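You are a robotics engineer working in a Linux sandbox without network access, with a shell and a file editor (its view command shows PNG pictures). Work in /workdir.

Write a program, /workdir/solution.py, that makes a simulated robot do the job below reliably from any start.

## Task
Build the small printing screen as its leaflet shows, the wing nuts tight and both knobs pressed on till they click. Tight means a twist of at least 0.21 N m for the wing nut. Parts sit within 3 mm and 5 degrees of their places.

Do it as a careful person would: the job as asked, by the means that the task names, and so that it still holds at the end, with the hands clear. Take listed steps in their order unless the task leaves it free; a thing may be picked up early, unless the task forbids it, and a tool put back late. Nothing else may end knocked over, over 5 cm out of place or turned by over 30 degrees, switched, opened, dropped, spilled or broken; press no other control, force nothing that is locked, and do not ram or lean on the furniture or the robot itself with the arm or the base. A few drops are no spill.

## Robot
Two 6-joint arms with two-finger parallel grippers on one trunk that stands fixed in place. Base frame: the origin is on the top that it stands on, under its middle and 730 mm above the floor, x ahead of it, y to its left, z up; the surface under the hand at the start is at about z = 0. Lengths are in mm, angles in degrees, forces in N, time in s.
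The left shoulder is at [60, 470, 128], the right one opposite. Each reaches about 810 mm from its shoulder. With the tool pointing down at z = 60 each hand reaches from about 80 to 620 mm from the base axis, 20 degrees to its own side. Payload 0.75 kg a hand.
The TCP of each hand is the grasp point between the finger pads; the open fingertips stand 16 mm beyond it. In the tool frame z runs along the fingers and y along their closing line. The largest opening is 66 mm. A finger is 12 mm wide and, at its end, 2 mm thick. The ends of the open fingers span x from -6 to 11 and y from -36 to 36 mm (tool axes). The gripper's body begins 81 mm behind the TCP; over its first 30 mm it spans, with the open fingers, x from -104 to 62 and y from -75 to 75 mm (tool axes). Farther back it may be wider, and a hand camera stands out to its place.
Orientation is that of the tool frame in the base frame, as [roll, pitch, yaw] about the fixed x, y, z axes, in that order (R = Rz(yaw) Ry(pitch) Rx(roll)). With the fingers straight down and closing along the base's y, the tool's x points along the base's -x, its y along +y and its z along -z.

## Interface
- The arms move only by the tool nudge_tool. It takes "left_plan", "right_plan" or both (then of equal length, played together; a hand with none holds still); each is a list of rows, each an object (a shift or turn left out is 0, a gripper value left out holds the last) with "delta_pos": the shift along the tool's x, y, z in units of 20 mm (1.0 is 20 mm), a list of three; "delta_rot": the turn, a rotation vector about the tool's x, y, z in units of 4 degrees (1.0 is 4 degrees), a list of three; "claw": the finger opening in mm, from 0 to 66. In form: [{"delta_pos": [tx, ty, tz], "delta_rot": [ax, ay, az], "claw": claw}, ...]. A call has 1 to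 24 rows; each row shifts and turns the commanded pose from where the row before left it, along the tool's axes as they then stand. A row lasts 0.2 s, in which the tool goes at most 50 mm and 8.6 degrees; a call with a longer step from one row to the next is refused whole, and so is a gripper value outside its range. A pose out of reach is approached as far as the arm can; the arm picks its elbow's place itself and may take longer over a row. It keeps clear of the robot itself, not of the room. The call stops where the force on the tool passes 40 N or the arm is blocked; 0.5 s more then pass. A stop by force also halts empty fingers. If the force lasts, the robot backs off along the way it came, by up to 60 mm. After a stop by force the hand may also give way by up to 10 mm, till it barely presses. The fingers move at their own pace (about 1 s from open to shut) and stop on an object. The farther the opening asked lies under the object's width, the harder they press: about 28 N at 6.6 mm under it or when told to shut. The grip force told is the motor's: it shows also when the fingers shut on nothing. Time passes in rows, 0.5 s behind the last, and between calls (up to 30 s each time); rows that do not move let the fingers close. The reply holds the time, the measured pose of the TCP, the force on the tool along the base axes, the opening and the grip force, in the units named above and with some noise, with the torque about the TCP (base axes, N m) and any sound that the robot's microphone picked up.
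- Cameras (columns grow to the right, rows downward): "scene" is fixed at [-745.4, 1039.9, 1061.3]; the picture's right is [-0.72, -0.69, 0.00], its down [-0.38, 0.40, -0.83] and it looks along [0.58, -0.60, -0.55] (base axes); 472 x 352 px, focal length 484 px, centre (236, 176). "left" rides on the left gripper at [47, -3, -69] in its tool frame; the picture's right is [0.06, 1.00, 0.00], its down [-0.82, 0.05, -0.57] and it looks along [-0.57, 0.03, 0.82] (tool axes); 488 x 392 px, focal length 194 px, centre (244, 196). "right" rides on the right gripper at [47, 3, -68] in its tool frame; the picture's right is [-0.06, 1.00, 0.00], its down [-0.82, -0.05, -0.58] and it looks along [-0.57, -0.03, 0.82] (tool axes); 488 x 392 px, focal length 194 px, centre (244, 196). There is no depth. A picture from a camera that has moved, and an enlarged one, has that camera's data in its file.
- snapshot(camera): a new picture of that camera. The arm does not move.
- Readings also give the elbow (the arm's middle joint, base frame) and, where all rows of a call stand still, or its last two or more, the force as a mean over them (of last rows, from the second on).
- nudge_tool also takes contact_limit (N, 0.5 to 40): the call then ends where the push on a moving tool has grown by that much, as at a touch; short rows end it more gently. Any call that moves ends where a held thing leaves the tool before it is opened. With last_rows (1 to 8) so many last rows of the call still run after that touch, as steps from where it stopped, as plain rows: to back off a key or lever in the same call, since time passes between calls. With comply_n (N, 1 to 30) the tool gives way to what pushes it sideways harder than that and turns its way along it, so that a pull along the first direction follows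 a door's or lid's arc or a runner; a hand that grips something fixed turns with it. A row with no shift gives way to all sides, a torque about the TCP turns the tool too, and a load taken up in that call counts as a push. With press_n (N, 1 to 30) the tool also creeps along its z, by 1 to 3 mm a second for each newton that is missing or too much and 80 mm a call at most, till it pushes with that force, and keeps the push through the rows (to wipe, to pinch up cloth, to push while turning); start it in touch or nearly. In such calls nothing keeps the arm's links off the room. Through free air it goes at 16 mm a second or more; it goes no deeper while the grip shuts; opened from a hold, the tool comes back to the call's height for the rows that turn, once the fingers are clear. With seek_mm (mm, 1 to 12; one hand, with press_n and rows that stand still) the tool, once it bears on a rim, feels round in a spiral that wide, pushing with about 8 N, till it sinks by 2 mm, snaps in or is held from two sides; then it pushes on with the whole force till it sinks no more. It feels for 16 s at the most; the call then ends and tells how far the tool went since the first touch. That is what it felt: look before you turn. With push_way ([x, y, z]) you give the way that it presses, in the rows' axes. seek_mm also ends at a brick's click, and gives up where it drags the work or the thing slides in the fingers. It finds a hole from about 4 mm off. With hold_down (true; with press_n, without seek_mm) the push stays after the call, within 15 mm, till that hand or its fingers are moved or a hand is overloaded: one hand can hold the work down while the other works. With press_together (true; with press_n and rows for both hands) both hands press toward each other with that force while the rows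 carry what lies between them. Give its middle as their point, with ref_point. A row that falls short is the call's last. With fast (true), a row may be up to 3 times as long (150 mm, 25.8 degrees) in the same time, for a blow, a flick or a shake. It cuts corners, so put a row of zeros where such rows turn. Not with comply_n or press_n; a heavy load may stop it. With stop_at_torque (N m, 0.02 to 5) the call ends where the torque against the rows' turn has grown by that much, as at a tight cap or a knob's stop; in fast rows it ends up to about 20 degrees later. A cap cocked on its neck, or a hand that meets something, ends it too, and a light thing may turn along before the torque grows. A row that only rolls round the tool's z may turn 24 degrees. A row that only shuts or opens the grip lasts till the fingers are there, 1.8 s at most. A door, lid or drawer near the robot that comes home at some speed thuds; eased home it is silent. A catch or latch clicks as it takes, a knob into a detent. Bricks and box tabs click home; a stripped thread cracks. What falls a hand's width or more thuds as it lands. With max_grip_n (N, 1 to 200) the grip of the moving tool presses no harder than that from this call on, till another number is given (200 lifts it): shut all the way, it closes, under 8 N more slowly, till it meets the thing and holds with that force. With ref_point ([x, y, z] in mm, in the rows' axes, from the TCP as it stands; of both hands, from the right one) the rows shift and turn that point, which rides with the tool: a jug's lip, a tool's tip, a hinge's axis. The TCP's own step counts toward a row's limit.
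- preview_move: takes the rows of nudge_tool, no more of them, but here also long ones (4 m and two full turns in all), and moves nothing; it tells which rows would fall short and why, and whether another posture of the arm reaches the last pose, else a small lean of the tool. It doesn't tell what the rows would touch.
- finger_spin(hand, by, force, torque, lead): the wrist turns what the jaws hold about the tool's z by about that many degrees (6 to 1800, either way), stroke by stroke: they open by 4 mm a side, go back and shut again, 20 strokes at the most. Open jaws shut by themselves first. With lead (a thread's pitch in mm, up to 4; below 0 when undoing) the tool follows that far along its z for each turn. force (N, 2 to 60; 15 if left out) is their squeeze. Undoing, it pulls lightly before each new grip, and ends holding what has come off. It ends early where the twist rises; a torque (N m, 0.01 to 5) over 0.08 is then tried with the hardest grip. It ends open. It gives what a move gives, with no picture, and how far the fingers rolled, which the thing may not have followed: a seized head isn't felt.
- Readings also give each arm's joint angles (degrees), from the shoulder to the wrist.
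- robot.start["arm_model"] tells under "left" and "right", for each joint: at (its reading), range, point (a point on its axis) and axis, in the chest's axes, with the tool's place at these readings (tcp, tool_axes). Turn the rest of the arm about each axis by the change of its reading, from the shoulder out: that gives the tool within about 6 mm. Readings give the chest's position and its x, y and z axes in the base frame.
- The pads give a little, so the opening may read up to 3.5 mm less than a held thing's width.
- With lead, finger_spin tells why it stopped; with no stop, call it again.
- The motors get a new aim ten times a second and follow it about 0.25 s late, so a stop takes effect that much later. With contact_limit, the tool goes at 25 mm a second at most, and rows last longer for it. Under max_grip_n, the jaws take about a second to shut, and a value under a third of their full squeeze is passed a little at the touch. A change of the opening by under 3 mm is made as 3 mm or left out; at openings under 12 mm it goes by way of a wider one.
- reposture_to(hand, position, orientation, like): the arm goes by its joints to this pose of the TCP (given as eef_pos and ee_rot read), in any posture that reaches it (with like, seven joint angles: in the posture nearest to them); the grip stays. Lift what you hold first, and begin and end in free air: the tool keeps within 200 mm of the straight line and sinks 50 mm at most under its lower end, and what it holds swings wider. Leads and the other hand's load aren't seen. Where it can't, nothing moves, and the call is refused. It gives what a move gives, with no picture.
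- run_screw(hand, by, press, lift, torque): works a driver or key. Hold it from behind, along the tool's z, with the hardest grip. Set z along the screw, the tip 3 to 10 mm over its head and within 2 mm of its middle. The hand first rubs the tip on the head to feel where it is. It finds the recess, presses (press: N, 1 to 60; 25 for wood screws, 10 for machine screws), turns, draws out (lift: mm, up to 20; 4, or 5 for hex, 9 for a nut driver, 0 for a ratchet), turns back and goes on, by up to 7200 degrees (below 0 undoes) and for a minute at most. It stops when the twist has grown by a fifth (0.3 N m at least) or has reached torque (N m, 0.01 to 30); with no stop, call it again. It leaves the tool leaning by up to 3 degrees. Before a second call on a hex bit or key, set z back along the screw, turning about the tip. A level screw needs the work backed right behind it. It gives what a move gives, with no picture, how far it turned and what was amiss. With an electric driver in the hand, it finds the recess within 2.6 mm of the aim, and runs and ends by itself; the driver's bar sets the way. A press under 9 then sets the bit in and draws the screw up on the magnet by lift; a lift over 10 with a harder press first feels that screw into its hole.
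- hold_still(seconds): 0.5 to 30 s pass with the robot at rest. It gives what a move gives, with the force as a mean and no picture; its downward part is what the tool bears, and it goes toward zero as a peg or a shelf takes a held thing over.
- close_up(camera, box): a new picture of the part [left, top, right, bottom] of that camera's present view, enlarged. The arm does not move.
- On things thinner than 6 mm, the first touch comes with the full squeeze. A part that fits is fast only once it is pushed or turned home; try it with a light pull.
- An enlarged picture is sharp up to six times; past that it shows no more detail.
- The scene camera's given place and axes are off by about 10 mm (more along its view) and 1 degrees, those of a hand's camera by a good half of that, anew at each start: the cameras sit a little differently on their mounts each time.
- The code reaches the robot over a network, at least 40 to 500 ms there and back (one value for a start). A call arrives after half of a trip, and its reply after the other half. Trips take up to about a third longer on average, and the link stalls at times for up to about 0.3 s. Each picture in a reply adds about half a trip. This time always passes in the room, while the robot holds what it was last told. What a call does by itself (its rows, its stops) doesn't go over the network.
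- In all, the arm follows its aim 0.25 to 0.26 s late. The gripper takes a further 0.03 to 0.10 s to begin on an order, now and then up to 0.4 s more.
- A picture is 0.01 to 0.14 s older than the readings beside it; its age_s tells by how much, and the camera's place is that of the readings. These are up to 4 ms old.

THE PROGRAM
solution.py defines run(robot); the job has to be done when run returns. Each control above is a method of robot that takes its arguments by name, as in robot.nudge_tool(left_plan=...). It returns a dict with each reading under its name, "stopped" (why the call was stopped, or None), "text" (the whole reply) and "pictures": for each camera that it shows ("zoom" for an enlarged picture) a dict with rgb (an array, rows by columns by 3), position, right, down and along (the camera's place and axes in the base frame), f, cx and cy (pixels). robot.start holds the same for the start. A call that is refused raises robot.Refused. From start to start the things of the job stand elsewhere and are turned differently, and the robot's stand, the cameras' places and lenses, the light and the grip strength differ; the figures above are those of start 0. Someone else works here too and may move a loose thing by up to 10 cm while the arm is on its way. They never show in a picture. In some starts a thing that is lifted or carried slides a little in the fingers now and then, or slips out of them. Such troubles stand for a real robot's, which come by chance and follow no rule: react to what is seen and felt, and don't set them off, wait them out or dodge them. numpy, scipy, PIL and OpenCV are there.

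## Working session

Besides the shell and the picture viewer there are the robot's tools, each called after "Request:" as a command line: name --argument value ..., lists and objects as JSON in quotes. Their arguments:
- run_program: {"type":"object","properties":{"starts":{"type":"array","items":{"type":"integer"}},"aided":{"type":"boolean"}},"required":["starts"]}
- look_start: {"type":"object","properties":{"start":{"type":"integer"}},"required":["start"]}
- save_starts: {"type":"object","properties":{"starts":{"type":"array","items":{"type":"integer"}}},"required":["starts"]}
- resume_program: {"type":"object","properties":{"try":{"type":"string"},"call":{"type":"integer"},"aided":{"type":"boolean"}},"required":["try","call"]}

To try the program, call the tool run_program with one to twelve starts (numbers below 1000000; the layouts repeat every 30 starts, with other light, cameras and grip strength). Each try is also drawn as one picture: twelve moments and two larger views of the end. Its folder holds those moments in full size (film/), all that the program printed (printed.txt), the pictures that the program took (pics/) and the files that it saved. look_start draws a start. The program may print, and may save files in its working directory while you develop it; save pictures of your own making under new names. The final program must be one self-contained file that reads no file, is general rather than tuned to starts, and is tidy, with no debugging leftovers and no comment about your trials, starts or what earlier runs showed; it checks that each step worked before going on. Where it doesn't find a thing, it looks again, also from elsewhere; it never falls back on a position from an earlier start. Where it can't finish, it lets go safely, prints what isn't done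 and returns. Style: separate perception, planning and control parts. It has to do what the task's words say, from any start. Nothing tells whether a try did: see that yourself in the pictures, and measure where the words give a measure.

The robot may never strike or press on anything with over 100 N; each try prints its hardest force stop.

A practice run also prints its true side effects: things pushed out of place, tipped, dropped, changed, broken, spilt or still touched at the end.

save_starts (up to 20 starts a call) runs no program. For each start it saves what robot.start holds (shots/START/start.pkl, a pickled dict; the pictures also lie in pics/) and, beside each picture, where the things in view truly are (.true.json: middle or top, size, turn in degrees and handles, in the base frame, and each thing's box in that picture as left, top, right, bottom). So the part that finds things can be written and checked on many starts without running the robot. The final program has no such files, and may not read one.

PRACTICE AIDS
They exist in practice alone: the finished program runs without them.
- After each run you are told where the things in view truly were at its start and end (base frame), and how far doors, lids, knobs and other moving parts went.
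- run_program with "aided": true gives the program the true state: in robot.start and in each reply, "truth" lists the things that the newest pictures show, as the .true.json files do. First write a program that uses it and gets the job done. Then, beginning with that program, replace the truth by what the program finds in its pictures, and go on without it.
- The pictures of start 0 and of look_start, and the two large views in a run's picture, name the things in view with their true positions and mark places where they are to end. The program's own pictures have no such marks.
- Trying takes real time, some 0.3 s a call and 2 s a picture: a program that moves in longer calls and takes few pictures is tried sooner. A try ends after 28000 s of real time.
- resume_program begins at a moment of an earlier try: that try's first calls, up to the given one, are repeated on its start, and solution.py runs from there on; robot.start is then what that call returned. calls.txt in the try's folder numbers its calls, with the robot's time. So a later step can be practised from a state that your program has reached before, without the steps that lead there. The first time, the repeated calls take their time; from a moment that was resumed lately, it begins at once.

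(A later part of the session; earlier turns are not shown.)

```bash
cd /workdir; cat >> dev/lib0.py <<'EOF'
UP=np.hypot(300,59.55); OFF=np.degrees(np.arctan2(59.55,300)); FORE=300.; HAND=199.8; SZ=128.
def shoulder(side): return np.array([60,470. if side=='left' else -470.,SZ])
TOOL0=np.diag([1.,1,1])
def fk(side,q,frames=False):
    R1=Rz(q[0]); S=shoulder(side)
    E=S+R1@Ry(q[1]+OFF)@[0,0,UP]
    R3=R1@Ry(q[1]+q[2]); W=E+R3@[0,0,FORE]
    R4=R3@Rz(q[3]); R5=R4@Ry(q[4]); R6=R5@Rz(q[5])
    p=W+R6@[0,0,HAND]
    if frames: return p,R6,[S,S,E,W,W,W],[np.array([0,0,1.]),R1[:,1],R1[:,1],R3[:,2],R4[:,1],R5[:,2]]
    return p,R6
def ik(side,p,R):
    W=p-R[:,2]*HAND-shoulder(side)
    q1=np.degrees(np.arctan2(W[1],W[0])); r=np.hypot(W[0],W[1]); d=np.linalg.norm(W)
    c=(d*d-UP*UP-FORE*FORE)/(2*UP*FORE)
    if abs(c)>1: return None
    e=np.degrees(np.arccos(c))
    a=np.degrees(np.arctan2(r,W[2]))-np.degrees(np.arctan2(FORE*np.sin(np.radians(e)),UP+FORE*np.cos(np.radians(e))))
    q2=a-OFF; q3=e+OFF
    M=(Rz(q1)@Ry(q2+q3)).T@R
    q4,q5,q6=Rot.from_matrix(M).as_euler('ZYZ',degrees=True)
    return np.array([q1,q2,q3,q4,q5,q6])
def qread(side,st):
    q=np.array(st[side+'_joint angles'])[[0,1,3,4,5,6]]
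    return q*([-1,1,1,-1,1,-1] if side=='left' else 1)
EOF
cat > /tmp/t.py <<'EOF'
import pickle,sys
sys.path.insert(0,'dev')
from lib0 import *
P,am,log=pickle.load(open('runs/008_start0/log.pkl','rb'))
D=[]
for i,e in enumerate(log):
    s=e['st'];k=e['side']
    p=np.array(s[k+'_eef_pos']);R=R_of(s[k+'_ee_rot'])
    q=qread(k,s); pf,Rf=fk(k,q)
    D.append(np.r_[pf-p,Rot.from_matrix(Rf@R.T).as_rotvec(degrees=True), Rf.T@(pf-p)])
    if i%12==0: print(k,q,ik(k,p,R),D[-1])
D=np.array(D);print(D[:36].mean(0),D[:36].std(0));print(D[36:].mean(0),D[36:].std(0))
log=pickle.load(open('runs/006_start0/log.pkl','rb'))
import matplotlib
EOF
python3 /tmp/t.py
```

```text
right [ 57.   33.4  42.9  11.5 100.4  -6.9] [ 56.97  33.37  42.93  11.51 100.31  -6.89] [-0.34 -0.06 -0.11 -0.08  0.03  0.06  0.2   0.26  0.15]
right [ 69.1  34.6  79.7  -8.8  67.8 -21.9] [ 69.14  34.56  79.66  -8.79  67.83 -21.89] [ 0.24 -0.33 -0.51 -0.05  0.01 -0.02  0.3  -0.16  0.56]
right [47.2 34.6 63.  15.7 90.8 28.6] [47.26 34.61 63.03 15.67 90.81 28.7 ] [ 0.46 -0.12  0.28  0.09 -0.03  0.03 -0.32 -0.19 -0.41]
left [-65.4  24.7  65.   -2.5  86.1   3.7] [-65.36  24.68  64.94  -2.48  86.03   3.7 ] [-0.53  0.24 -0.53  0.13  0.08 -0.04  0.45 -0.39  0.52]
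left [-57.9  41.6  68.8  -7.2  91.1 -46.6] [-57.88  41.65  68.82  -7.2   91.05 -46.66] [-0.1  -0.09  0.51 -0.04  0.   -0.08  0.26 -0.01 -0.46]
left [-62.3  30.   77.5   1.6  83.1 -47.8] [-62.29  30.02  77.57   1.62  83.11 -47.86] [ 0.03 -0.4   0.4  -0.09 -0.02 -0.07 -0.08 -0.31 -0.47]
[-0.04 -0.01 -0.05 -0.01  0.02  0.05  0.1   0.02  0.05] [0.35 0.2  0.33 0.06 0.05 0.04 0.28 0.27 0.33]
[-0.04  0.01 -0.08  0.01  0.03 -0.03  0.1  -0.03  0.11] [0.27 0.28 0.32 0.07 0.05 0.04 0.24 0.28 0.32]Traceback (most recent call last):
  File "/tmp/t.py", line 14, in <module>
    import matplotlib
ModuleNotFoundError: No module named 'matplotlib'
```

```bash
cd /workdir; cat > dev/plot.py <<'EOF'
import numpy as np, cv2
COL=[(200,0,0),(0,140,0),(0,0,220),(0,140,200),(160,0,160),(90,90,90)]
def plot(panels,out,w=1300,h=150):
    """panels: list of (title,[series...]) ; series = y or (x,y)"""
    img=np.full((h*len(panels),w,3),255,np.uint8)
    for k,(t,ss) in enumerate(panels):
        ss=[(np.arange(len(s)),np.asarray(s,float)) if not isinstance(s,tuple) else (np.asarray(s[0],float),np.asarray(s[1],float)) for s in ss]
        x0=min(np.nanmin(s[0]) for s in ss);x1=max(np.nanmax(s[0]) for s in ss)
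        y0=min(np.nanmin(s[1]) for s in ss);y1=max(np.nanmax(s[1]) for s in ss)+1e-9
        X=lambda x:60+(x-x0)/(x1-x0+1e-9)*(w-70); Y=lambda y:k*h+h-8-(y-y0)/(y1-y0)*(h-20)
        if y0<0<y1: cv2.line(img,(60,int(Y(0))),(w,int(Y(0))),(200,200,200),1)
        for j,(x,y) in enumerate(ss):
            ok=np.isfinite(y); pts=np.c_[X(x[ok]),Y(y[ok])].astype(np.int32)
            if np.all(np.diff(x)>=0): cv2.polylines(img,[pts],False,COL[j%6],1,cv2.LINE_AA)
            for p in pts: cv2.circle(img,tuple(map(int,p)),2,COL[j%6],-1)
        cv2.putText(img,f'{y1:.2f}',(0,k*h+16),0,.42,(0,0,0));cv2.putText(img,f'{y0:.2f}',(0,k*h+h-6),0,.42,(0,0,0))
        cv2.putText(img,t+f'  x:{x0:.1f}..{x1:.1f}',(70,k*h+12),0,.45,(0,0,0)); cv2.line(img,(0,k*h+h-1),(w,k*h+h-1),(0,0,0))
    cv2.imwrite(out,img)
EOF
cat > /tmp/t.py <<'EOF'
import pickle,sys
sys.path.insert(0,'dev')
from lib0 import *
from plot import plot
log=pickle.load(open('runs/006_start0/log.pkl','rb'))
Qc=np.array([ik('right',cp,cR) for _,cp,cR,s in log]); Q=np.array([ik('right',np.array(s['right_eef_pos']),R_of(s['right_ee_rot'])) for _,cp,cR,s in log])
plot([(f'q{j+1}',[Qc[:,j]-Qc[0,j],Q[:,j]-Qc[0,j],Q[:,j]-Qc[:,j]]) for j in range(6)],'/tmp/a.png')
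EOF
python3 /tmp/t.py
```

```text
(no output)
```

View /tmp/a.png

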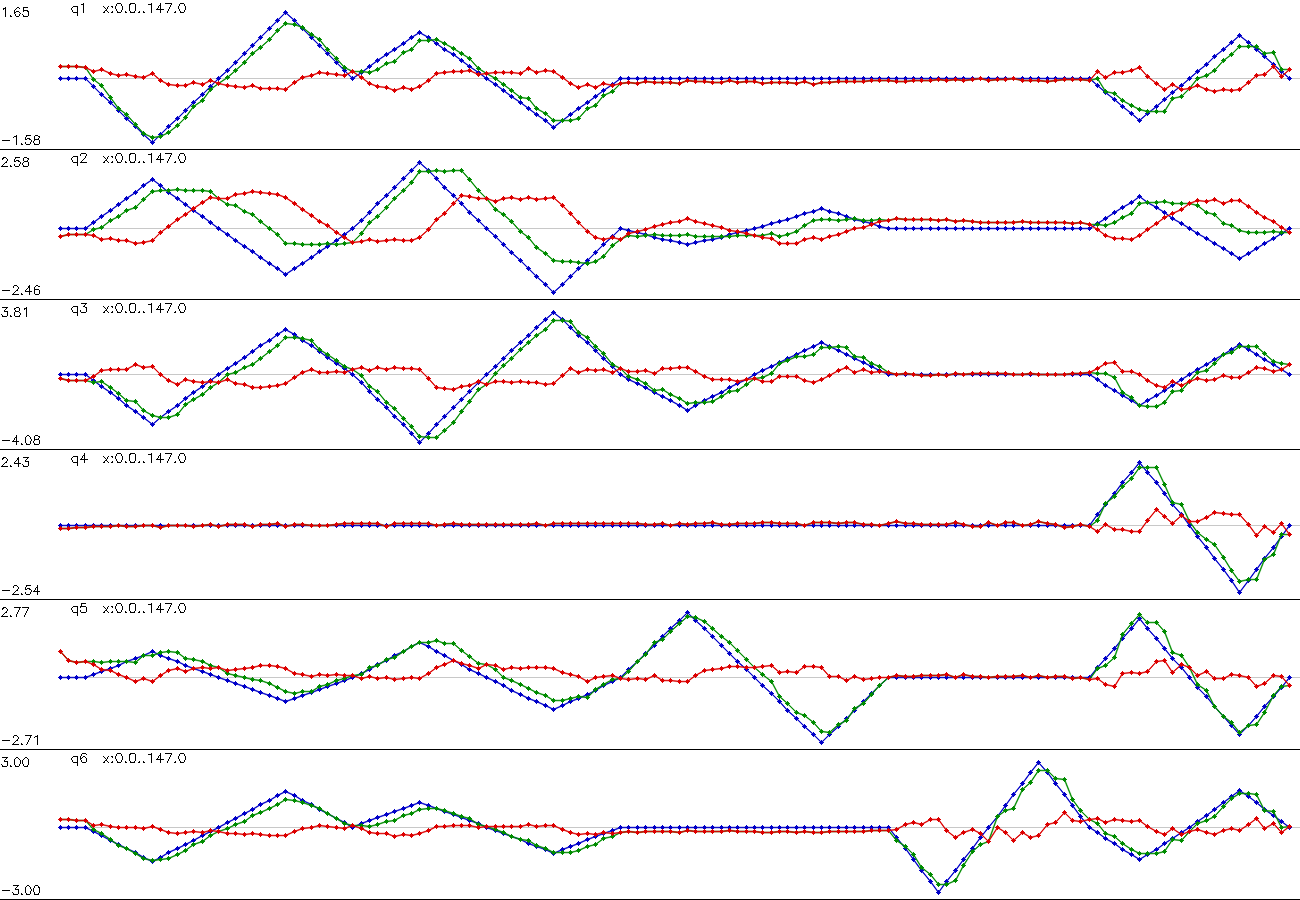

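```bash
cd /workdir; cat >> dev/lib0.py <<'EOF'
LO=np.array([-170,-100,25,-170,10,-170.]); HI=np.array([170,66,172,170,122,170.])
def ok(side,p,R):
    q=ik(side,p,R)
    return q is not None and np.all(q>LO) and np.all(q<HI)
def goq(A,q1,step=40,astep=8,**kw):
    q0=ik(A.side,A.cp,A.cR); n=1
    while True:
        P=[fk(A.side,q0+(q1-q0)*t) for t in np.linspace(0,1,n+1)]
        if all(np.linalg.norm(P[i+1][0]-P[i][0])<=step and Rot.from_matrix(P[i][1].T@P[i+1][1]).magnitude()<=np.radians(astep) for i in range(n)): break
        n+=1
    rows=[]
    for i in range(n): rows+=A.rows(*P[i+1],step=99,astep=99,frm=P[i])
    r=A.send(rows,**kw); A.cp,A.cR=P[-1]
    if r['stopped']: A.cp,A.cR=A.p,A.R
    return r
EOF
cat dev/lib0.py > solution.py; cat >> solution.py <<'EOF'
import pickle
def run(robot):
    st=dict(robot.start); L=Arm(robot,'left',st); A=Arm(robot,'right',st)
    P=[t for t in robot.start['truth'] if t['name']=='stencil panel'][0]
    pc=np.array(P['centre'],float); pc[2]=0
    log=[]; rng=np.random.default_rng(1)
    def rec(arm,tag):
        r=robot.snapshot(camera=arm.side)
        log.append(dict(tag=tag,side=arm.side,cp=arm.cp.copy(),cR=arm.cR.copy(),st={k:v for k,v in st.items() if k.startswith(arm.side)},pic=r['pictures'][arm.side],truth=[t for t in r['truth'] if t['name']=='stencil panel']))
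    for arm,other,sg in ((A,L,1),(L,A,-1)):
        other.go([280,sg*380,260],DOWN)
        az=np.degrees(np.arctan2(pc[1]+sg*470,pc[0]-60))
        n=0
        while n<30:
            yaw=az+rng.uniform(-140,140) if n%2 else az+rng.uniform(-60,60)
            z=rng.uniform(90,220)
            R=Rz(yaw)@Ry(rng.uniform(-25,25))@Rx(rng.uniform(-20,20))@DOWN
            d=R@np.array([-0.2,0,1.0]); cam=pc+rng.uniform(-50,50,3)*[1,1,0]-d/abs(d[2])*(z+69)
            p=cam-R@np.array([47,0,-69.]); p[2]=max(p[2],90)
            if not ok(arm.side,p,R) or p[0]<170: continue
            n+=1
            goq(arm,ik(arm.side,p,R)); rec(arm,'rand')
        d=np.array([np.cos(np.radians(az)),np.sin(np.radians(az)),0])
        q0=ik(arm.side,pc-d*60+[0,0,130],Rz(az)@DOWN)
        goq(arm,q0+3)
        goq(arm,q0); rec(arm,'base')
        for j in range(6):
            e=np.eye(6)[j]
            goq(arm,q0-4*e); goq(arm,q0); rec(arm,f'{j}+')
            goq(arm,q0+4*e); goq(arm,q0); rec(arm,f'{j}-')
        arm.go([280,-sg*380,260],DOWN)
    pickle.dump((P,robot.start['arm_model'],log),open('log.pkl','wb'))
EOF
```

```text
(no output)
```

Request:
run_program --starts '[0,1,2,3]' --aided true

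```text
start 0: the program ran to its end; ended at 209 s after 202 calls; force stops 0; side effects: none; picture: runs/009_start0/film.png
truly, at the start (base frame, mm): stencil panel middle [302.0, 39.0, 15.0], turned -86.0 degrees; long frame bar middle [410.0, 227.0, 10.0], turned 0.0 degrees; short frame bar middle [203.0, -177.0, 16.0], turned 25.0 degrees; long frame bar middle [355.0, 299.0, 10.0], turned 2.0 degrees; short frame bar middle [498.0, -103.0, 16.0], turned 93.0 degrees; washer middle [257.0, 419.0, 18.0], turned -126.0 degrees; washer middle [349.0, 426.0, 18.0], turned -126.0 degrees; washer middle [314.0, 378.0, 18.0], turned -126.0 degrees; lifting knob middle [287.0, -350.0, 15.0], turned 67.0 degrees; lifting knob middle [447.0, -238.0, 15.0], turned -149.0 degrees; wing nut middle [398.0, -145.0, 7.0], turned 154.0 degrees; wing nut middle [415.0, -447.0, 7.0], turned 91.0 degrees; wing nut middle [341.0, -263.0, 7.0], turned -162.0 degrees; washer rest middle [303.0, 422.0, 9.0], turned -126.0 degrees; screen leaflet middle [661.0, 40.0, 133.0], turned -88.0 degrees; can middle [450.0, 568.0, 68.0], turned -90.0 degrees
truly, at the end (base frame, mm): stencil panel middle [302.0, 39.0, 15.0], turned -86.0 degrees; long frame bar middle [410.0, 227.0, 10.0], turned 0.0 degrees; short frame bar middle [203.0, -177.0, 16.0], turned 25.0 degrees; long frame bar middle [355.0, 299.0, 10.0], turned 2.0 degrees; short frame bar middle [498.0, -103.0, 16.0], turned 93.0 degrees; lifting knob middle [287.0, -350.0, 15.0], turned 67.0 degrees; lifting knob middle [447.0, -238.0, 15.0], turned -149.0 degrees; can middle [450.0, 568.0, 68.0], turned -90.0 degrees; washer rest middle [303.0, 422.0, 9.0], turned -126.0 degrees; screen leaflet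 middle [661.0, 40.0, 133.0], turned -88.0 degrees; tray middle [460.0, 668.0, 10.0], turned -90.0 degrees; calico middle [298.0, 623.0, 1.0], its own corners [[214.0, 711.0, 1.0], [209.0, 544.0, 1.0], [376.0, 537.0, 1.0], [382.0, 704.0, 1.0]], 100% lying open
truly, parts that move: glue can nozzle slides from 0 (shut) to 3 (open) mm: -0 at the start, -0 to -0 on the way, -0 at the end

start 1: the program ran to its end; ended at 249 s after 202 calls; force stops 0; side effects: none; picture: runs/009_start1/film.png
truly, at the start (base frame, mm): stencil panel middle [253.0, -48.0, 15.0], turned -18.0 degrees; long frame bar middle [388.0, 299.0, 10.0], turned 169.0 degrees; short frame bar middle [202.0, -291.0, 16.0], turned 180.0 degrees; long frame bar middle [407.0, 186.0, 10.0], turned 172.0 degrees; short frame bar middle [468.0, 25.0, 16.0], turned -98.0 degrees; washer middle [399.0, 446.0, 18.0], turned -78.0 degrees; washer middle [411.0, 387.0, 18.0], turned -78.0 degrees; washer middle [467.0, 460.0, 18.0], turned -78.0 degrees; washer middle [480.0, 401.0, 18.0], turned -78.0 degrees; lifting knob middle [461.0, -185.0, 15.0], turned 7.0 degrees; lifting knob middle [563.0, -261.0, 15.0], turned -51.0 degrees; wing nut middle [347.0, -389.0, 7.0], turned 57.0 degrees; wing nut middle [383.0, -460.0, 7.0], turned 63.0 degrees; wing nut middle [299.0, -220.0, 7.0], turned -147.0 degrees; wing nut middle [434.0, -265.0, 7.0], turned -170.0 degrees; screen leaflet middle [667.0, 31.0, 133.0], turned -94.0 degrees
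truly, at the end (base frame, mm): stencil panel middle [253.0, -48.0, 15.0], turned -18.0 degrees; long frame bar middle [388.0, 299.0, 10.0], turned 169.0 degrees; short frame bar middle [202.0, -291.0, 16.0], turned 180.0 degrees; long frame bar middle [407.0, 186.0, 10.0], turned 172.0 degrees; short frame bar middle [468.0, 25.0, 16.0], turned -98.0 degrees; lifting knob middle [461.0, -185.0, 15.0], turned 7.0 degrees; lifting knob middle [563.0, -261.0, 15.0], turned -51.0 degrees; wing nut middle [347.0, -389.0, 7.0], turned 57.0 degrees; wing nut middle [383.0, -460.0, 7.0], turned 63.0 degrees; wing nut middle [299.0, -220.0, 7.0], turned -147.0 degrees; wing nut middle [434.0, -265.0, 7.0], turned -170.0 degrees; washer rest middle [439.0, 424.0, 9.0], turned -78.0 degrees; can middle [450.0, 568.0, 68.0], turned -90.0 degrees
truly, parts that move: glue can nozzle slides from 0 (shut) to 3 (open) mm: -0 at the start, -0 to -0 on the way, -0 at the end

start 2: the program ran to its end; ended at 264 s after 202 calls; force stops 0; side effects: none; picture: runs/009_start2/film.png
truly, at the start (base frame, mm): stencil panel middle [264.0, 31.0, 15.0], turned -180.0 degrees; long frame bar middle [398.0, 215.0, 10.0], turned -5.0 degrees; short frame bar middle [340.0, -186.0, 16.0], turned 11.0 degrees; long frame bar middle [410.0, 284.0, 10.0], turned 2.0 degrees; short frame bar middle [212.0, -263.0, 16.0], turned 3.0 degrees; washer middle [332.0, 446.0, 18.0], turned -95.0 degrees; washer middle [327.0, 386.0, 18.0], turned -95.0 degrees; washer middle [402.0, 440.0, 18.0], turned -95.0 degrees; washer middle [396.0, 380.0, 18.0], turned -95.0 degrees; lifting knob middle [247.0, -379.0, 15.0], turned -110.0 degrees; lifting knob middle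 [352.0, -273.0, 15.0], turned -95.0 degrees; wing nut middle [444.0, -80.0, 7.0], turned 176.0 degrees; wing nut middle [578.0, -270.0, 7.0], turned 162.0 degrees; wing nut middle [418.0, -475.0, 7.0], turned -128.0 degrees; wing nut middle [310.0, -398.0, 7.0], turned -99.0 degrees; washer rest middle [364.0, 413.0, 9.0], turned -95.0 degrees
truly, at the end (base frame, mm): stencil panel middle [264.0, 31.0, 15.0], turned -180.0 degrees; long frame bar middle [398.0, 215.0, 10.0], turned -5.0 degrees; short frame bar middle [340.0, -186.0, 16.0], turned 11.0 degrees; long frame bar middle [410.0, 284.0, 10.0], turned 2.0 degrees; short frame bar middle [212.0, -263.0, 16.0], turned 3.0 degrees; lifting knob middle [247.0, -379.0, 15.0], turned -110.0 degrees; lifting knob middle [352.0, -273.0, 15.0], turned -95.0 degrees; wing nut middle [444.0, -80.0, 7.0], turned 176.0 degrees; wing nut middle [578.0, -270.0, 7.0], turned 162.0 degrees; wing nut middle [418.0, -475.0, 7.0], turned -128.0 degrees; wing nut middle [310.0, -398.0, 7.0], turned -99.0 degrees; glue can nozzle middle [450.0, 568.0, 147.0], slid to -0.0 (shut 0.0, open 3.0); can middle [450.0, 568.0, 68.0], turned -90.0 degrees; washer rest middle [364.0, 413.0, 9.0], turned -95.0 degrees; calico middle [298.0, 623.0, 1.0], its own corners [[214.0, 711.0, 1.0], [209.0, 544.0, 1.0], [376.0, 537.0, 1.0], [382.0, 704.0, 1.0]], 100% lying open; tray middle [460.0, 668.0, 10.0], turned -90.0 degrees
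truly, parts that move: glue can nozzle slides from 0 (shut) to 3 (open) mm: -0 at the start, -0 to -0 on the way, -0 at the end

start 3: the program ran to its end; ended at 221 s after 202 calls; force stops 0; side effects: none; picture: runs/009_start3/film.png
truly, at the start (base frame, mm): stencil panel middle [267.0, 51.0, 15.0], turned 6.0 degrees; long frame bar middle [390.0, 232.0, 10.0], turned -3.0 degrees; short frame bar middle [469.0, 38.0, 16.0], turned -85.0 degrees; long frame bar middle [378.0, 302.0, 10.0], turned 171.0 degrees; short frame bar middle [361.0, -487.0, 16.0], turned 151.0 degrees; washer middle [394.0, 457.0, 18.0], turned -85.0 degrees; washer middle [398.0, 398.0, 18.0], turned -85.0 degrees; washer middle [463.0, 463.0, 18.0], turned -85.0 degrees; washer middle [468.0, 403.0, 18.0], turned -85.0 degrees; lifting knob middle [266.0, -354.0, 15.0], turned -50.0 degrees; lifting knob middle [204.0, -122.0, 15.0], turned 140.0 degrees; wing nut middle [339.0, -205.0, 7.0], turned -34.0 degrees; wing nut middle [206.0, -298.0, 7.0], turned 162.0 degrees; wing nut middle [462.0, -241.0, 7.0], turned 111.0 degrees; wing nut middle [327.0, -277.0, 7.0], turned 152.0 degrees; washer rest middle [431.0, 430.0, 9.0], turned -85.0 degrees
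truly, at the end (base frame, mm): stencil panel middle [267.0, 51.0, 15.0], turned 6.0 degrees; long frame bar middle [390.0, 232.0, 10.0], turned -3.0 degrees; short frame bar middle [469.0, 38.0, 16.0], turned -85.0 degrees; long frame bar middle [378.0, 302.0, 10.0], turned 171.0 degrees; short frame bar middle [361.0, -487.0, 16.0], turned 151.0 degrees; washer middle [394.0, 457.0, 18.0], turned -85.0 degrees; washer middle [398.0, 398.0, 18.0], turned -85.0 degrees; washer middle [463.0, 463.0, 18.0], turned -85.0 degrees; washer middle [468.0, 403.0, 18.0], turned -85.0 degrees; lifting knob middle [266.0, -354.0, 15.0], turned -50.0 degrees; lifting knob middle [204.0, -122.0, 15.0], turned 140.0 degrees; wing nut middle [339.0, -205.0, 7.0], turned -34.0 degrees; wing nut middle [206.0, -298.0, 7.0], turned 162.0 degrees; wing nut middle [462.0, -241.0, 7.0], turned 111.0 degrees; wing nut middle [327.0, -277.0, 7.0], turned 152.0 degrees; screen leaflet middle [659.0, 35.0, 133.0], turned -92.0 degrees
truly, parts that move: glue can nozzle slides from 0 (shut) to 3 (open) mm: -0 at the start, -0 to -0 on the way, -0 at the end
STOP stopped in row 10 (right hand): the arm was blocked (upper arm on something outside); the commanded pose is now the measured one
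```

```bash
cd /workdir; cat > dev/vis0.py <<'EOF'
import numpy as np, cv2, pickle
from scipy.ndimage import map_coordinates
from lib0 import *
def T_of(R,p):
    T=np.eye(4);T[:3,:3]=R;T[:3,3]=p;return T
def camT(c):
    R=np.c_[c['right'],c['down'],c['along']]; U,_,V=np.linalg.svd(R); return T_of(U@V,c['position'])
def prj(c,Tco,X):
    Y=X@Tco[:3,:3].T+Tco[:3,3]
    return np.c_[c['cx']+c['f']*Y[:,0]/Y[:,2],c['cy']+c['f']*Y[:,1]/Y[:,2]],Y
def poly_samples(P,z,step,margin=1.0):
    X=[];T=[]
    for a,b in zip(P,np.roll(P,-1,0)):
        L=np.linalg.norm(b-a);n=max(1,int((L-2*margin)/step))
        for t in (np.arange(n)+.5)/n*(L-2*margin)+margin:
            X.append([*(a+(b-a)*t/L),z]);T.append([*((b-a)/L),0])
    return np.array(X),np.array(T)
def rect(a,b): return np.array([[a,b],[-a,b],[-a,-b],[a,-b]],float)
def blueness(rgb):
    f=rgb.astype(np.float32); return (f[...,2]-f[...,0])/(f[...,2]+f[...,0]+10)
def samp(img,uv): return map_coordinates(img,[uv[...,1]-.5,uv[...,0]-.5],order=1,mode='nearest')
def fit(c,chan,bad,Tco,X,Tn,ranges=(25,15,8,4,2.5,2.5),thr=0.05):
    N=np.cross(Tn,[0,0,1.])
    for rg in ranges:
        uv,Y=prj(c,Tco,X); u2,_=prj(c,Tco,X+Tn*.1); u3,_=prj(c,Tco,X+N*.1)
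        t=u2-uv;t/=np.linalg.norm(t,axis=1)[:,None]; n=np.c_[t[:,1],-t[:,0]]; n*=np.sign(((u3-uv)*n).sum(1))[:,None]
        s=np.arange(-rg-1,rg+1.01,.5)
        P=uv[:,None]+n[:,None]*s[None,:,None]
        pr=samp(chan,P); g=pr[:,:-4]-pr[:,4:]; sm=s[2:-2]
        k=np.clip(g.argmax(1),1,g.shape[1]-2);i=np.arange(len(k))
        a,b,d=g[i,k-1],g[i,k],g[i,k+1]; off=sm[k]+.5*np.clip(.5*(a-d)/(a-2*b+d-1e-9),-1,1)
        e=uv+n*off[:,None]
        good=(b>thr)&(Y[:,2]>20)&(e[:,0]>3)&(e[:,0]<485)&(e[:,1]>3)&(e[:,1]<389)&(samp(bad,e)<.01)
        if good.sum()<20: return Tco,None,None
        for it in range(4):
            uv,Y=prj(c,Tco,X); r=((e-uv)*n).sum(1)
            g3=c['f']*np.c_[n[:,0]/Y[:,2],n[:,1]/Y[:,2],-(n[:,0]*Y[:,0]+n[:,1]*Y[:,1])/Y[:,2]**2]
            J=np.c_[np.cross(Y,g3),g3]; w=good/(1+(r/(rg/4))**2)
            H=J.T@(J*w[:,None]); dx=np.linalg.solve(H+np.diag([30,30,30,1e-4,1e-4,1e-4]),J.T@(w*r))
            Tco=T_of(Rot.from_rotvec(dx[:3]).as_matrix(),dx[3:])@Tco
    return Tco,(good,r,e,n),H
def fingers(rgb):
    d=(cv2.GaussianBlur(rgb,(0,0),1).max(2)<85).astype(np.uint8)
    return cv2.dilate(d,np.ones((7,7),np.uint8)).astype(np.float32)
def rectify(c,Tco,z,ext=(150,120),k=3):
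    xs=np.arange(-ext[0]*k,ext[0]*k)/k+.5/k; ys=np.arange(-ext[1]*k,ext[1]*k)/k+.5/k
    G=np.stack(np.meshgrid(xs,ys),-1).reshape(-1,2); uv,_=prj(c,Tco,np.c_[G,np.full(len(G),z)])
    m=(uv-.5).reshape(len(ys),len(xs),2).astype(np.float32)
    return cv2.remap(c['rgb'],m[...,0],m[...,1],cv2.INTER_CUBIC),m
EOF
cat > /tmp/t.py <<'EOF'
import sys
sys.path.insert(0,'dev')
from vis0 import *
X,Tn=poly_samples(rect(102,72),2,3)
outs=[]
for s in range(4):
    P,am,log=pickle.load(open(f'runs/009_start{s}/log.pkl','rb'))
    Tw=T_of(Rz(P['yaw']),[*P['centre'][:2],0]); acc=[]
    for e in log:
        c=e['pic']; bad=fingers(c['rgb'])
        T,info,H=fit(c,blueness(c['rgb']),bad,np.linalg.inv(camT(c))@Tw,X,Tn)
        if info is None: continue
        g,r,_,_=info
        sides=[(g&(np.abs(r)<1)&(Tn@v>.9)).sum() for v in ([1,0,0],[-1,0,0],[0,1,0],[0,-1,0])]
        if min(sides)>8:
            im,m=rectify(c,T,2); im=im.astype(np.float32); im[cv2.remap(bad,m[...,0],m[...,1],cv2.INTER_LINEAR,borderValue=1)>0]=np.nan
            if len(acc)<25: acc.append(im)
    print(s,len(acc))
    outs.append(np.nan_to_num(np.nanmedian(np.array(acc),0)).astype(np.uint8))
cv2.imwrite('/tmp/a.png',cv2.resize(np.vstack([np.hstack(outs[:2]),np.hstack(outs[2:])]),None,fx=.75,fy=.75,interpolation=cv2.INTER_AREA)[...,::-1])
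np.save('/tmp/rect.npy',np.array(outs))
EOF
python3 /tmp/t.py 2>&1 | grep -v Warn
```

```text
  outs.append(np.nan_to_num(np.nanmedian(np.array(acc),0)).astype(np.uint8))
0 25
1 25
2 25
3 25
```

View /tmp/a.png

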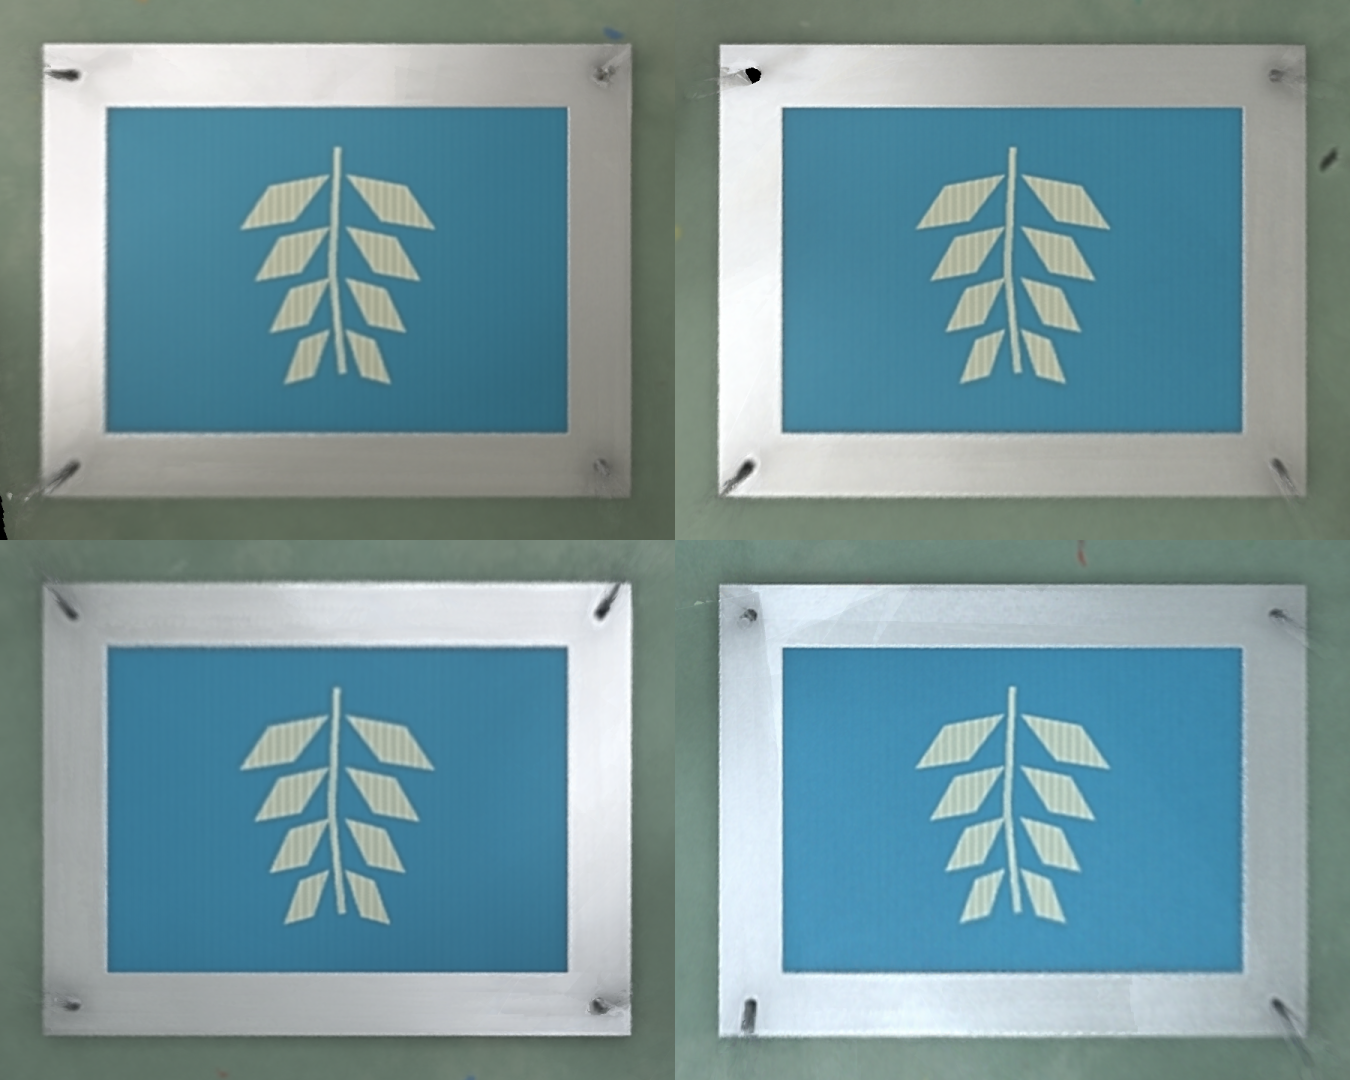

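```bash
cd /workdir; cat > /tmp/t.py <<'EOF'
import sys
sys.path.insert(0,'dev')
from vis0 import *
im=np.load('/tmp/rect.npy').astype(np.float32)
# normalised leaf image
acc=[]
for a in im:
    b=a[...,0]-a[...,2]*0.9
    lo=np.median(b[200:520,200:300]); hi=np.percentile(b[230:500,340:560],92)
    acc.append((b-lo)/(hi-lo))
b=np.mean(acc,0); b=cv2.resize(b,None,fx=4,fy=4,interpolation=cv2.INTER_CUBIC); k=12
m=(b>.45).astype(np.uint8); m[:170*4]=0;m[540*4:]=0;m[:,:280*4]=0;m[:,620*4:]=0
cs,_=cv2.findContours(m,cv2.RETR_EXTERNAL,cv2.CHAIN_APPROX_NONE)
polys=[]
for c in cs:
    pts=(c[:,0]+.5)/k-[150,120]
    if len(pts)<100: continue
    if np.ptp(pts[:,1])>60:
        for y in np.linspace(-52,44,9):
            x=pts[np.abs(pts[:,1]-y)<.5,0]; print('stem',y,round((x.min()+x.max())/2,2),round(np.ptp(x),2))
        print(pts[:,1].min(),pts[:,1].max()); continue
    ap=cv2.approxPolyDP(pts.astype(np.float32),2.5,True)[:,0]
    L=[]
    for a,d in zip(ap,np.roll(ap,-1,0)):
        t=(d-a)/np.linalg.norm(d-a);n=np.array([t[1],-t[0]]);s=(pts-a)@t
        q=pts[(s>2)&(s<np.linalg.norm(d-a)-2)&(np.abs((pts-a)@n)<1.5)]
        vx,vy,x0,y0=cv2.fitLine(q.astype(np.float32),cv2.DIST_L2,0,.01,.01)[:,0]; L.append((vy,-vx,vy*x0-vx*y0))
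    V=np.array([np.linalg.solve([L[i-1][:2],L[i][:2]],[L[i-1][2],L[i][2]]) for i in range(len(L))])
    if cv2.contourArea(V.astype(np.float32),True)<0: V=V[::-1]
    polys.append(np.round(V.astype(float),1).tolist())
for p in polys: print(p)
pickle.dump(polys,open('dev/leaf.pkl','wb'))
EOF
python3 /tmp/t.py 2>&1 | grep -v Warn
```

```text
stem -52.0 -0.17 3.25
stem -40.0 -0.58 3.42
stem -28.0 -1.25 3.42
stem -16.0 -11.13 22.33
stem -4.0 -16.37 31.67
stem 8.0 -10.17 21.08
stem 20.0 -12.75 28.25
stem 32.0 0.79 3.67
stem 44.0 2.08 3.25
-54.45833333333333 45.54166666666666
[[-10.4, 47.2], [-23.9, 50.8], [-16.6, 30.9], [-3.3, 26.1]]
[[16.8, 31.0], [23.9, 50.9], [10.5, 47.2], [3.1, 26.0]]
[[21.6, 8.2], [30.8, 28.0], [13.5, 24.3], [3.1, 3.1]]
[[25.9, -14.8], [37.3, 5.1], [16.3, 1.3], [3.1, -19.7]]
[[-19.1, -21.6], [-43.8, -17.7], [-30.3, -37.6], [-3.0, -42.7]]
[[30.5, -37.5], [43.8, -17.7], [19.3, -21.6], [3.1, -42.8]]
```

```bash
cd /workdir; cat >> dev/vis0.py <<'EOF'
LEAF=[[(3.1,-42.8),(30.4,-37.5),(43.8,-17.7),(19.2,-21.6)],[(3.1,-19.7),(25.9,-14.8),(37.3,5.1),(16.3,1.3)],[(3.1,3.1),(21.6,8.2),(30.8,28.0),(13.5,24.3)],[(3.1,26.0),(16.7,31.0),(23.9,50.85),(10.45,47.2)]]
LEAVES=[np.array(l) for l in LEAF]+[np.array(l)[::-1]*[-1,1] for l in LEAF]
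EOF
cat > dev/fitall.py <<'EOF'
import sys
sys.path.insert(0,'dev')
from vis0 import *
X,Tn=poly_samples(rect(102,72),2,3)
LS=[poly_samples(l[::-1],2,2.5,3) for l in LEAVES]
X2=np.vstack([X]+[a for a,b in LS]);T2=np.vstack([Tn]+[b for a,b in LS])
out={}
for s in range(4):
    P,am,log=pickle.load(open(f'runs/009_start{s}/log.pkl','rb'))
    Tw=T_of(Rz(P['yaw']),[*P['centre'][:2],0]); res=[]; RR=[]
    for e in log:
        c=e['pic']; bad=fingers(c['rgb'])
        T,info,H=fit(c,blueness(c['rgb']),bad,np.linalg.inv(camT(c))@Tw,X,Tn)
        if info is None: continue
        f=c['rgb'].astype(np.float32)
        T,info,H=fit(c,-(f[...,0]+.3*f[...,1])/255,bad,T,X2,T2,ranges=(5,3,2,2,1.5))
        if info is None: continue
        g,r,_,_=info; gg=g&(np.abs(r)<1)
        C=np.linalg.inv(H)
        res.append(dict(tag=e['tag'],side=e['side'],cp=e['cp'],cR=e['cR'],st=e['st'],Tcam=camT(c),Tcp=T,C=C,n=gg.sum(),rms=r[gg].std(),fr=gg.sum()/g.sum(),Tw=Tw))
        RR.append([r[:len(X)][gg[:len(X)]].mean(),r[len(X):][gg[len(X):]].mean()])
    print(s,len(res),'rms',np.median([r['rms'] for r in res]),'frac',np.percentile([r['fr'] for r in res],[5,20,50]),np.nanmedian(RR,0))
    out[s]=res
pickle.dump(out,open('dev/fits.pkl','wb'))
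for s in range(2):
  for side in ('right','left'):
    print(s,side)
    for r in [r for r in out[s] if r['side']==side and (r['tag']!='rand')]+[r for r in out[s] if r['side']==side and r['tag']=='rand'][:5]:
        Tt=r['Tw']@np.linalg.inv(r['Tcp']); st=r['st']; Tr=T_of(R_of(st[side+'_ee_rot']),st[side+'_eef_pos'])
        Ttool=Tt@np.linalg.inv(r['Tcam'])@Tr
        print(r['tag'],Ttool[:3,3]-Tr[:3,3],Rot.from_matrix(Ttool[:3,:3]@Tr[:3,:3].T).as_rotvec(degrees=True),f"{r['fr']:.2f}", qread(side,st).round() if r['tag'] in('rand','base') else '')
EOF
python3 dev/fitall.py 2>&1 | grep -v Warn
```

```text
  RR.append([r[:len(X)][gg[:len(X)]].mean(),r[len(X):][gg[len(X):]].mean()])
  ret = ret.dtype.type(ret / rcount)
Traceback (most recent call last):
  File "/workdir/dev/fitall.py", line 19, in <module>
    C=np.linalg.inv(H)
numpy.linalg.LinAlgError: Singular matrix
```

```bash
cd /workdir; sed -i 's/C=np.linalg.inv(H)/C=np.linalg.inv(H+1e-6*np.eye(6))/' dev/fitall.py; python3 -W ignore dev/fitall.py 2>&1
```

```text
0 86 rms 0.18986459744356227 frac [0.85 1.   1.  ] [0.01 0.09]
1 86 rms 0.20150031641464441 frac [1. 1. 1.] [0.03 0.11]
2 86 rms 0.20765647938992 frac [1. 1. 1.] [0.02 0.05]
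3 84 rms 0.20571905069965657 frac [0.99 1.   1.  ] [-0.    0.01]
0 right
base [ 3.38 -4.62  5.13] [-1.91  0.72  2.7 ] 1.00 [  65.   62.   14.  -17.  101. -140.]
0+ [ 4.26 -4.56  5.13] [-1.6   0.86  2.7 ] 1.00 
0- [ 3.83 -4.32  4.99] [-1.71  0.76  2.73] 1.00 
1+ [ 4.03 -4.42  5.02] [-1.58  0.84  2.72] 1.00 
1- [ 3.96 -4.86  4.12] [-1.65  0.88  2.78] 1.00 
2+ [ 3.89 -4.5   4.84] [-1.72  0.83  2.75] 1.00 
2- [ 4.02 -4.38  4.65] [-1.68  0.83  2.77] 1.00 
3+ [ 3.95 -4.26  4.92] [-1.65  0.87  2.76] 1.00 
3- [ 4.08 -4.51  5.05] [-1.65  0.89  2.75] 1.00 
4+ [ 3.7  -4.44  4.81] [-1.69  0.9   2.77] 1.00 
4- [ 4.06 -4.41  5.24] [-1.64  0.83  2.74] 1.00 
5+ [ 4.07 -4.36  4.93] [-1.63  0.85  2.76] 1.00 
5- [ 4.04 -4.54  5.22] [-1.71  0.8   2.76] 1.00 
rand [-6.03 -4.89  4.52] [ 0.41 -1.02  3.21] 1.00 [ 46.  11.  77.  23.  82. -24.]
rand [-6.42 -1.6   2.57] [-0.88 -1.16  2.96] 1.00 [64.  3. 99.  0. 54. 23.]
rand [-6.04 -1.    2.27] [-1.15 -0.54  2.89] 1.00 [ 77.  16.  83. -15.  69.  40.]
rand [ 3.23 -5.39  3.45] [-1.05  0.31  3.14] 1.00 [  71.   42.   51.   -1.   85. -110.]
rand [-6.11 -6.14  1.67] [-0.85 -0.65  3.03] 1.00 [ 69.  27.  58.  -7.  82. -21.]
0 left
base [-34.13 -36.18 -10.32] [ 6.13 -7.02  5.46] 0.87 [-44.  -8. 107. -22.  87.  64.]
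0+ [-24.26 -24.93  -2.69] [ 3.72 -3.98  4.21] 0.81 
0- [-3.97 -0.49  2.54] [-1.49  0.59  1.87] 1.00 
1+ [-53.04 -50.96 -21.78] [  8.51 -11.47   6.91] 0.85 
1- [-3.26 -0.52  2.66] [-1.43  0.75  1.83] 1.00 
2+ [-3.33 -0.43  2.65] [-1.48  0.73  1.84] 1.00 
2- [-35.69 -37.4  -11.96] [ 6.16 -7.38  5.7 ] 0.85 
3+ [-49.42 -48.93 -22.86] [  8.18 -11.06   6.97] 0.83 
3- [-3.43 -0.29  2.23] [-1.48  0.66  1.88] 1.00 
4+ [-3.9  -0.57  2.35] [-1.51  0.72  1.85] 1.00 
4- [-47.94 -47.98 -20.58] [  8.15 -10.67   6.75] 0.86 
5+ [-49.18 -48.93 -20.29] [  8.36 -10.9    6.8 ] 0.82 
5- [-3.42 -0.2   2.43] [-1.51  0.78  1.8 ] 1.00 
rand [-5.32 -0.33  1.02] [-1.64  1.35  1.68] 1.00 [-51.  -1.  95.  -4.  73.  26.]
rand [-8.04  1.34 -0.32] [-1.82  0.48  1.55] 1.00 [-56.   9.  81.  -1.  80.  43.]
rand [-7.37  1.46 -0.28] [-1.91  0.83  1.7 ] 1.00 [-56.   6.  88.  -0.  73.  34.]
rand [-6.2   0.44  0.69] [-1.78  0.92  1.32] 1.00 [-49.  -6.  93.  -0.  84.  39.]
rand [-8.52  0.43 -2.14] [-1.5   1.32  1.17] 1.00 [-62.  10.  78.   8.  93.   2.]
1 right
base [ 9.69 -2.14 -8.98] [-3.53 -3.82  0.32] 1.00 [ 60.  11. 102.   9.  69.  -4.]
0+ [ 9.54 -2.09 -8.76] [-3.53 -3.84  0.31] 1.00 
0- [ 9.79 -1.84 -8.9 ] [-3.52 -3.82  0.27] 1.00 
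1+ [ 9.54 -1.72 -8.61] [-3.49 -3.83  0.18] 1.00 
1- [ 9.7  -2.01 -8.97] [-3.53 -3.87  0.31] 1.00 
2+ [ 9.4  -1.73 -8.77] [-3.5  -3.86  0.22] 1.00 
2- [ 9.84 -2.11 -8.75] [-3.49 -3.82  0.29] 1.00 
3+ [ 9.91 -1.99 -8.6 ] [-3.51 -3.9   0.22] 1.00 
3- [ 9.85 -1.86 -8.96] [-3.53 -3.84  0.28] 1.00 
4+ [ 9.7  -2.06 -9.05] [-3.48 -3.83  0.28] 1.00 
4- [ 9.83 -1.78 -8.62] [-3.5  -3.83  0.27] 1.00 
5+ [ 9.91 -1.66 -8.55] [-3.48 -3.85  0.28] 1.00 
5- [ 9.41 -1.89 -9.03] [-3.49 -3.88  0.24] 1.00 
rand [  7.87  -0.47 -12.31] [-4.58 -1.89 -0.69] 1.00 [ 42.  -5.  99.  24.  80. -31.]
rand [ 9.32  1.22 -5.89] [-2.46 -3.38 -0.16] 1.00 [ 65. -16. 119.  -0.  52.  22.]
rand [10.9   2.43 -2.65] [-1.51 -4.32 -0.28] 1.00 [ 77.  -6. 110. -12.  61.  39.]
rand [ -0.31  -3.89 -15.12] [-6.01 -1.38  0.22] 1.00 [38. 27. 74. 32. 89. 33.]
rand [ 9.58  5.58 -8.19] [-2.34 -4.31 -0.16] 1.00 [ 71.  23.  84.   1.  72. -45.]
1 left
base [ 1.77 -5.76 -5.17] [-1.58 -0.7  -0.56] 1.00 [-51.  27.  74. -30.  83. -15.]
0+ [ 1.57 -5.96 -4.9 ] [-1.54 -0.74 -0.54] 1.00 
0- [ 1.77 -5.57 -5.04] [-1.61 -0.76 -0.59] 1.00 
1+ [ 1.71 -5.82 -4.78] [-1.6  -0.75 -0.54] 1.00 
1- [ 1.68 -5.79 -5.26] [-1.55 -0.74 -0.57] 1.00 
2+ [ 1.8  -5.82 -4.9 ] [-1.62 -0.74 -0.57] 1.00 
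2- [ 1.63 -5.9  -5.  ] [-1.52 -0.72 -0.57] 1.00 
3+ [ 1.83 -5.53 -5.25] [-1.6  -0.75 -0.56] 1.00 
3- [ 1.76 -5.86 -5.04] [-1.57 -0.69 -0.59] 1.00 
4+ [ 1.6  -5.77 -4.92] [-1.61 -0.77 -0.55] 1.00 
4- [ 1.81 -5.75 -5.14] [-1.59 -0.73 -0.55] 1.00 
5+ [ 1.9  -5.6  -4.81] [-1.55 -0.7  -0.58] 1.00 
5- [ 1.96 -5.99 -5.12] [-1.53 -0.7  -0.58] 1.00 
rand [ 3.22 -4.36 -2.47] [-0.91 -0.62 -1.02] 0.99 [-67.  34.  67.  -5.  62. -52.]
rand [-10.68  -5.75  -3.33] [-1.08 -0.6  -0.96] 1.00 [-72.  29.  70.  -1.  68. 115.]
rand [ -4.12 -10.66  -2.27] [-0.69 -0.35 -1.24] 1.00 [-77.  25.  72.   6.  74.  24.]
rand [ -4.57 -10.97  -2.33] [-0.63 -0.34 -1.25] 1.00 [-77.  25.  71.   7.  74.  27.]
rand [ 1.13 -7.94 -3.99] [-0.89 -0.13 -1.29] 1.00 [-72.  56.  14.  -1. 111. -25.]
```

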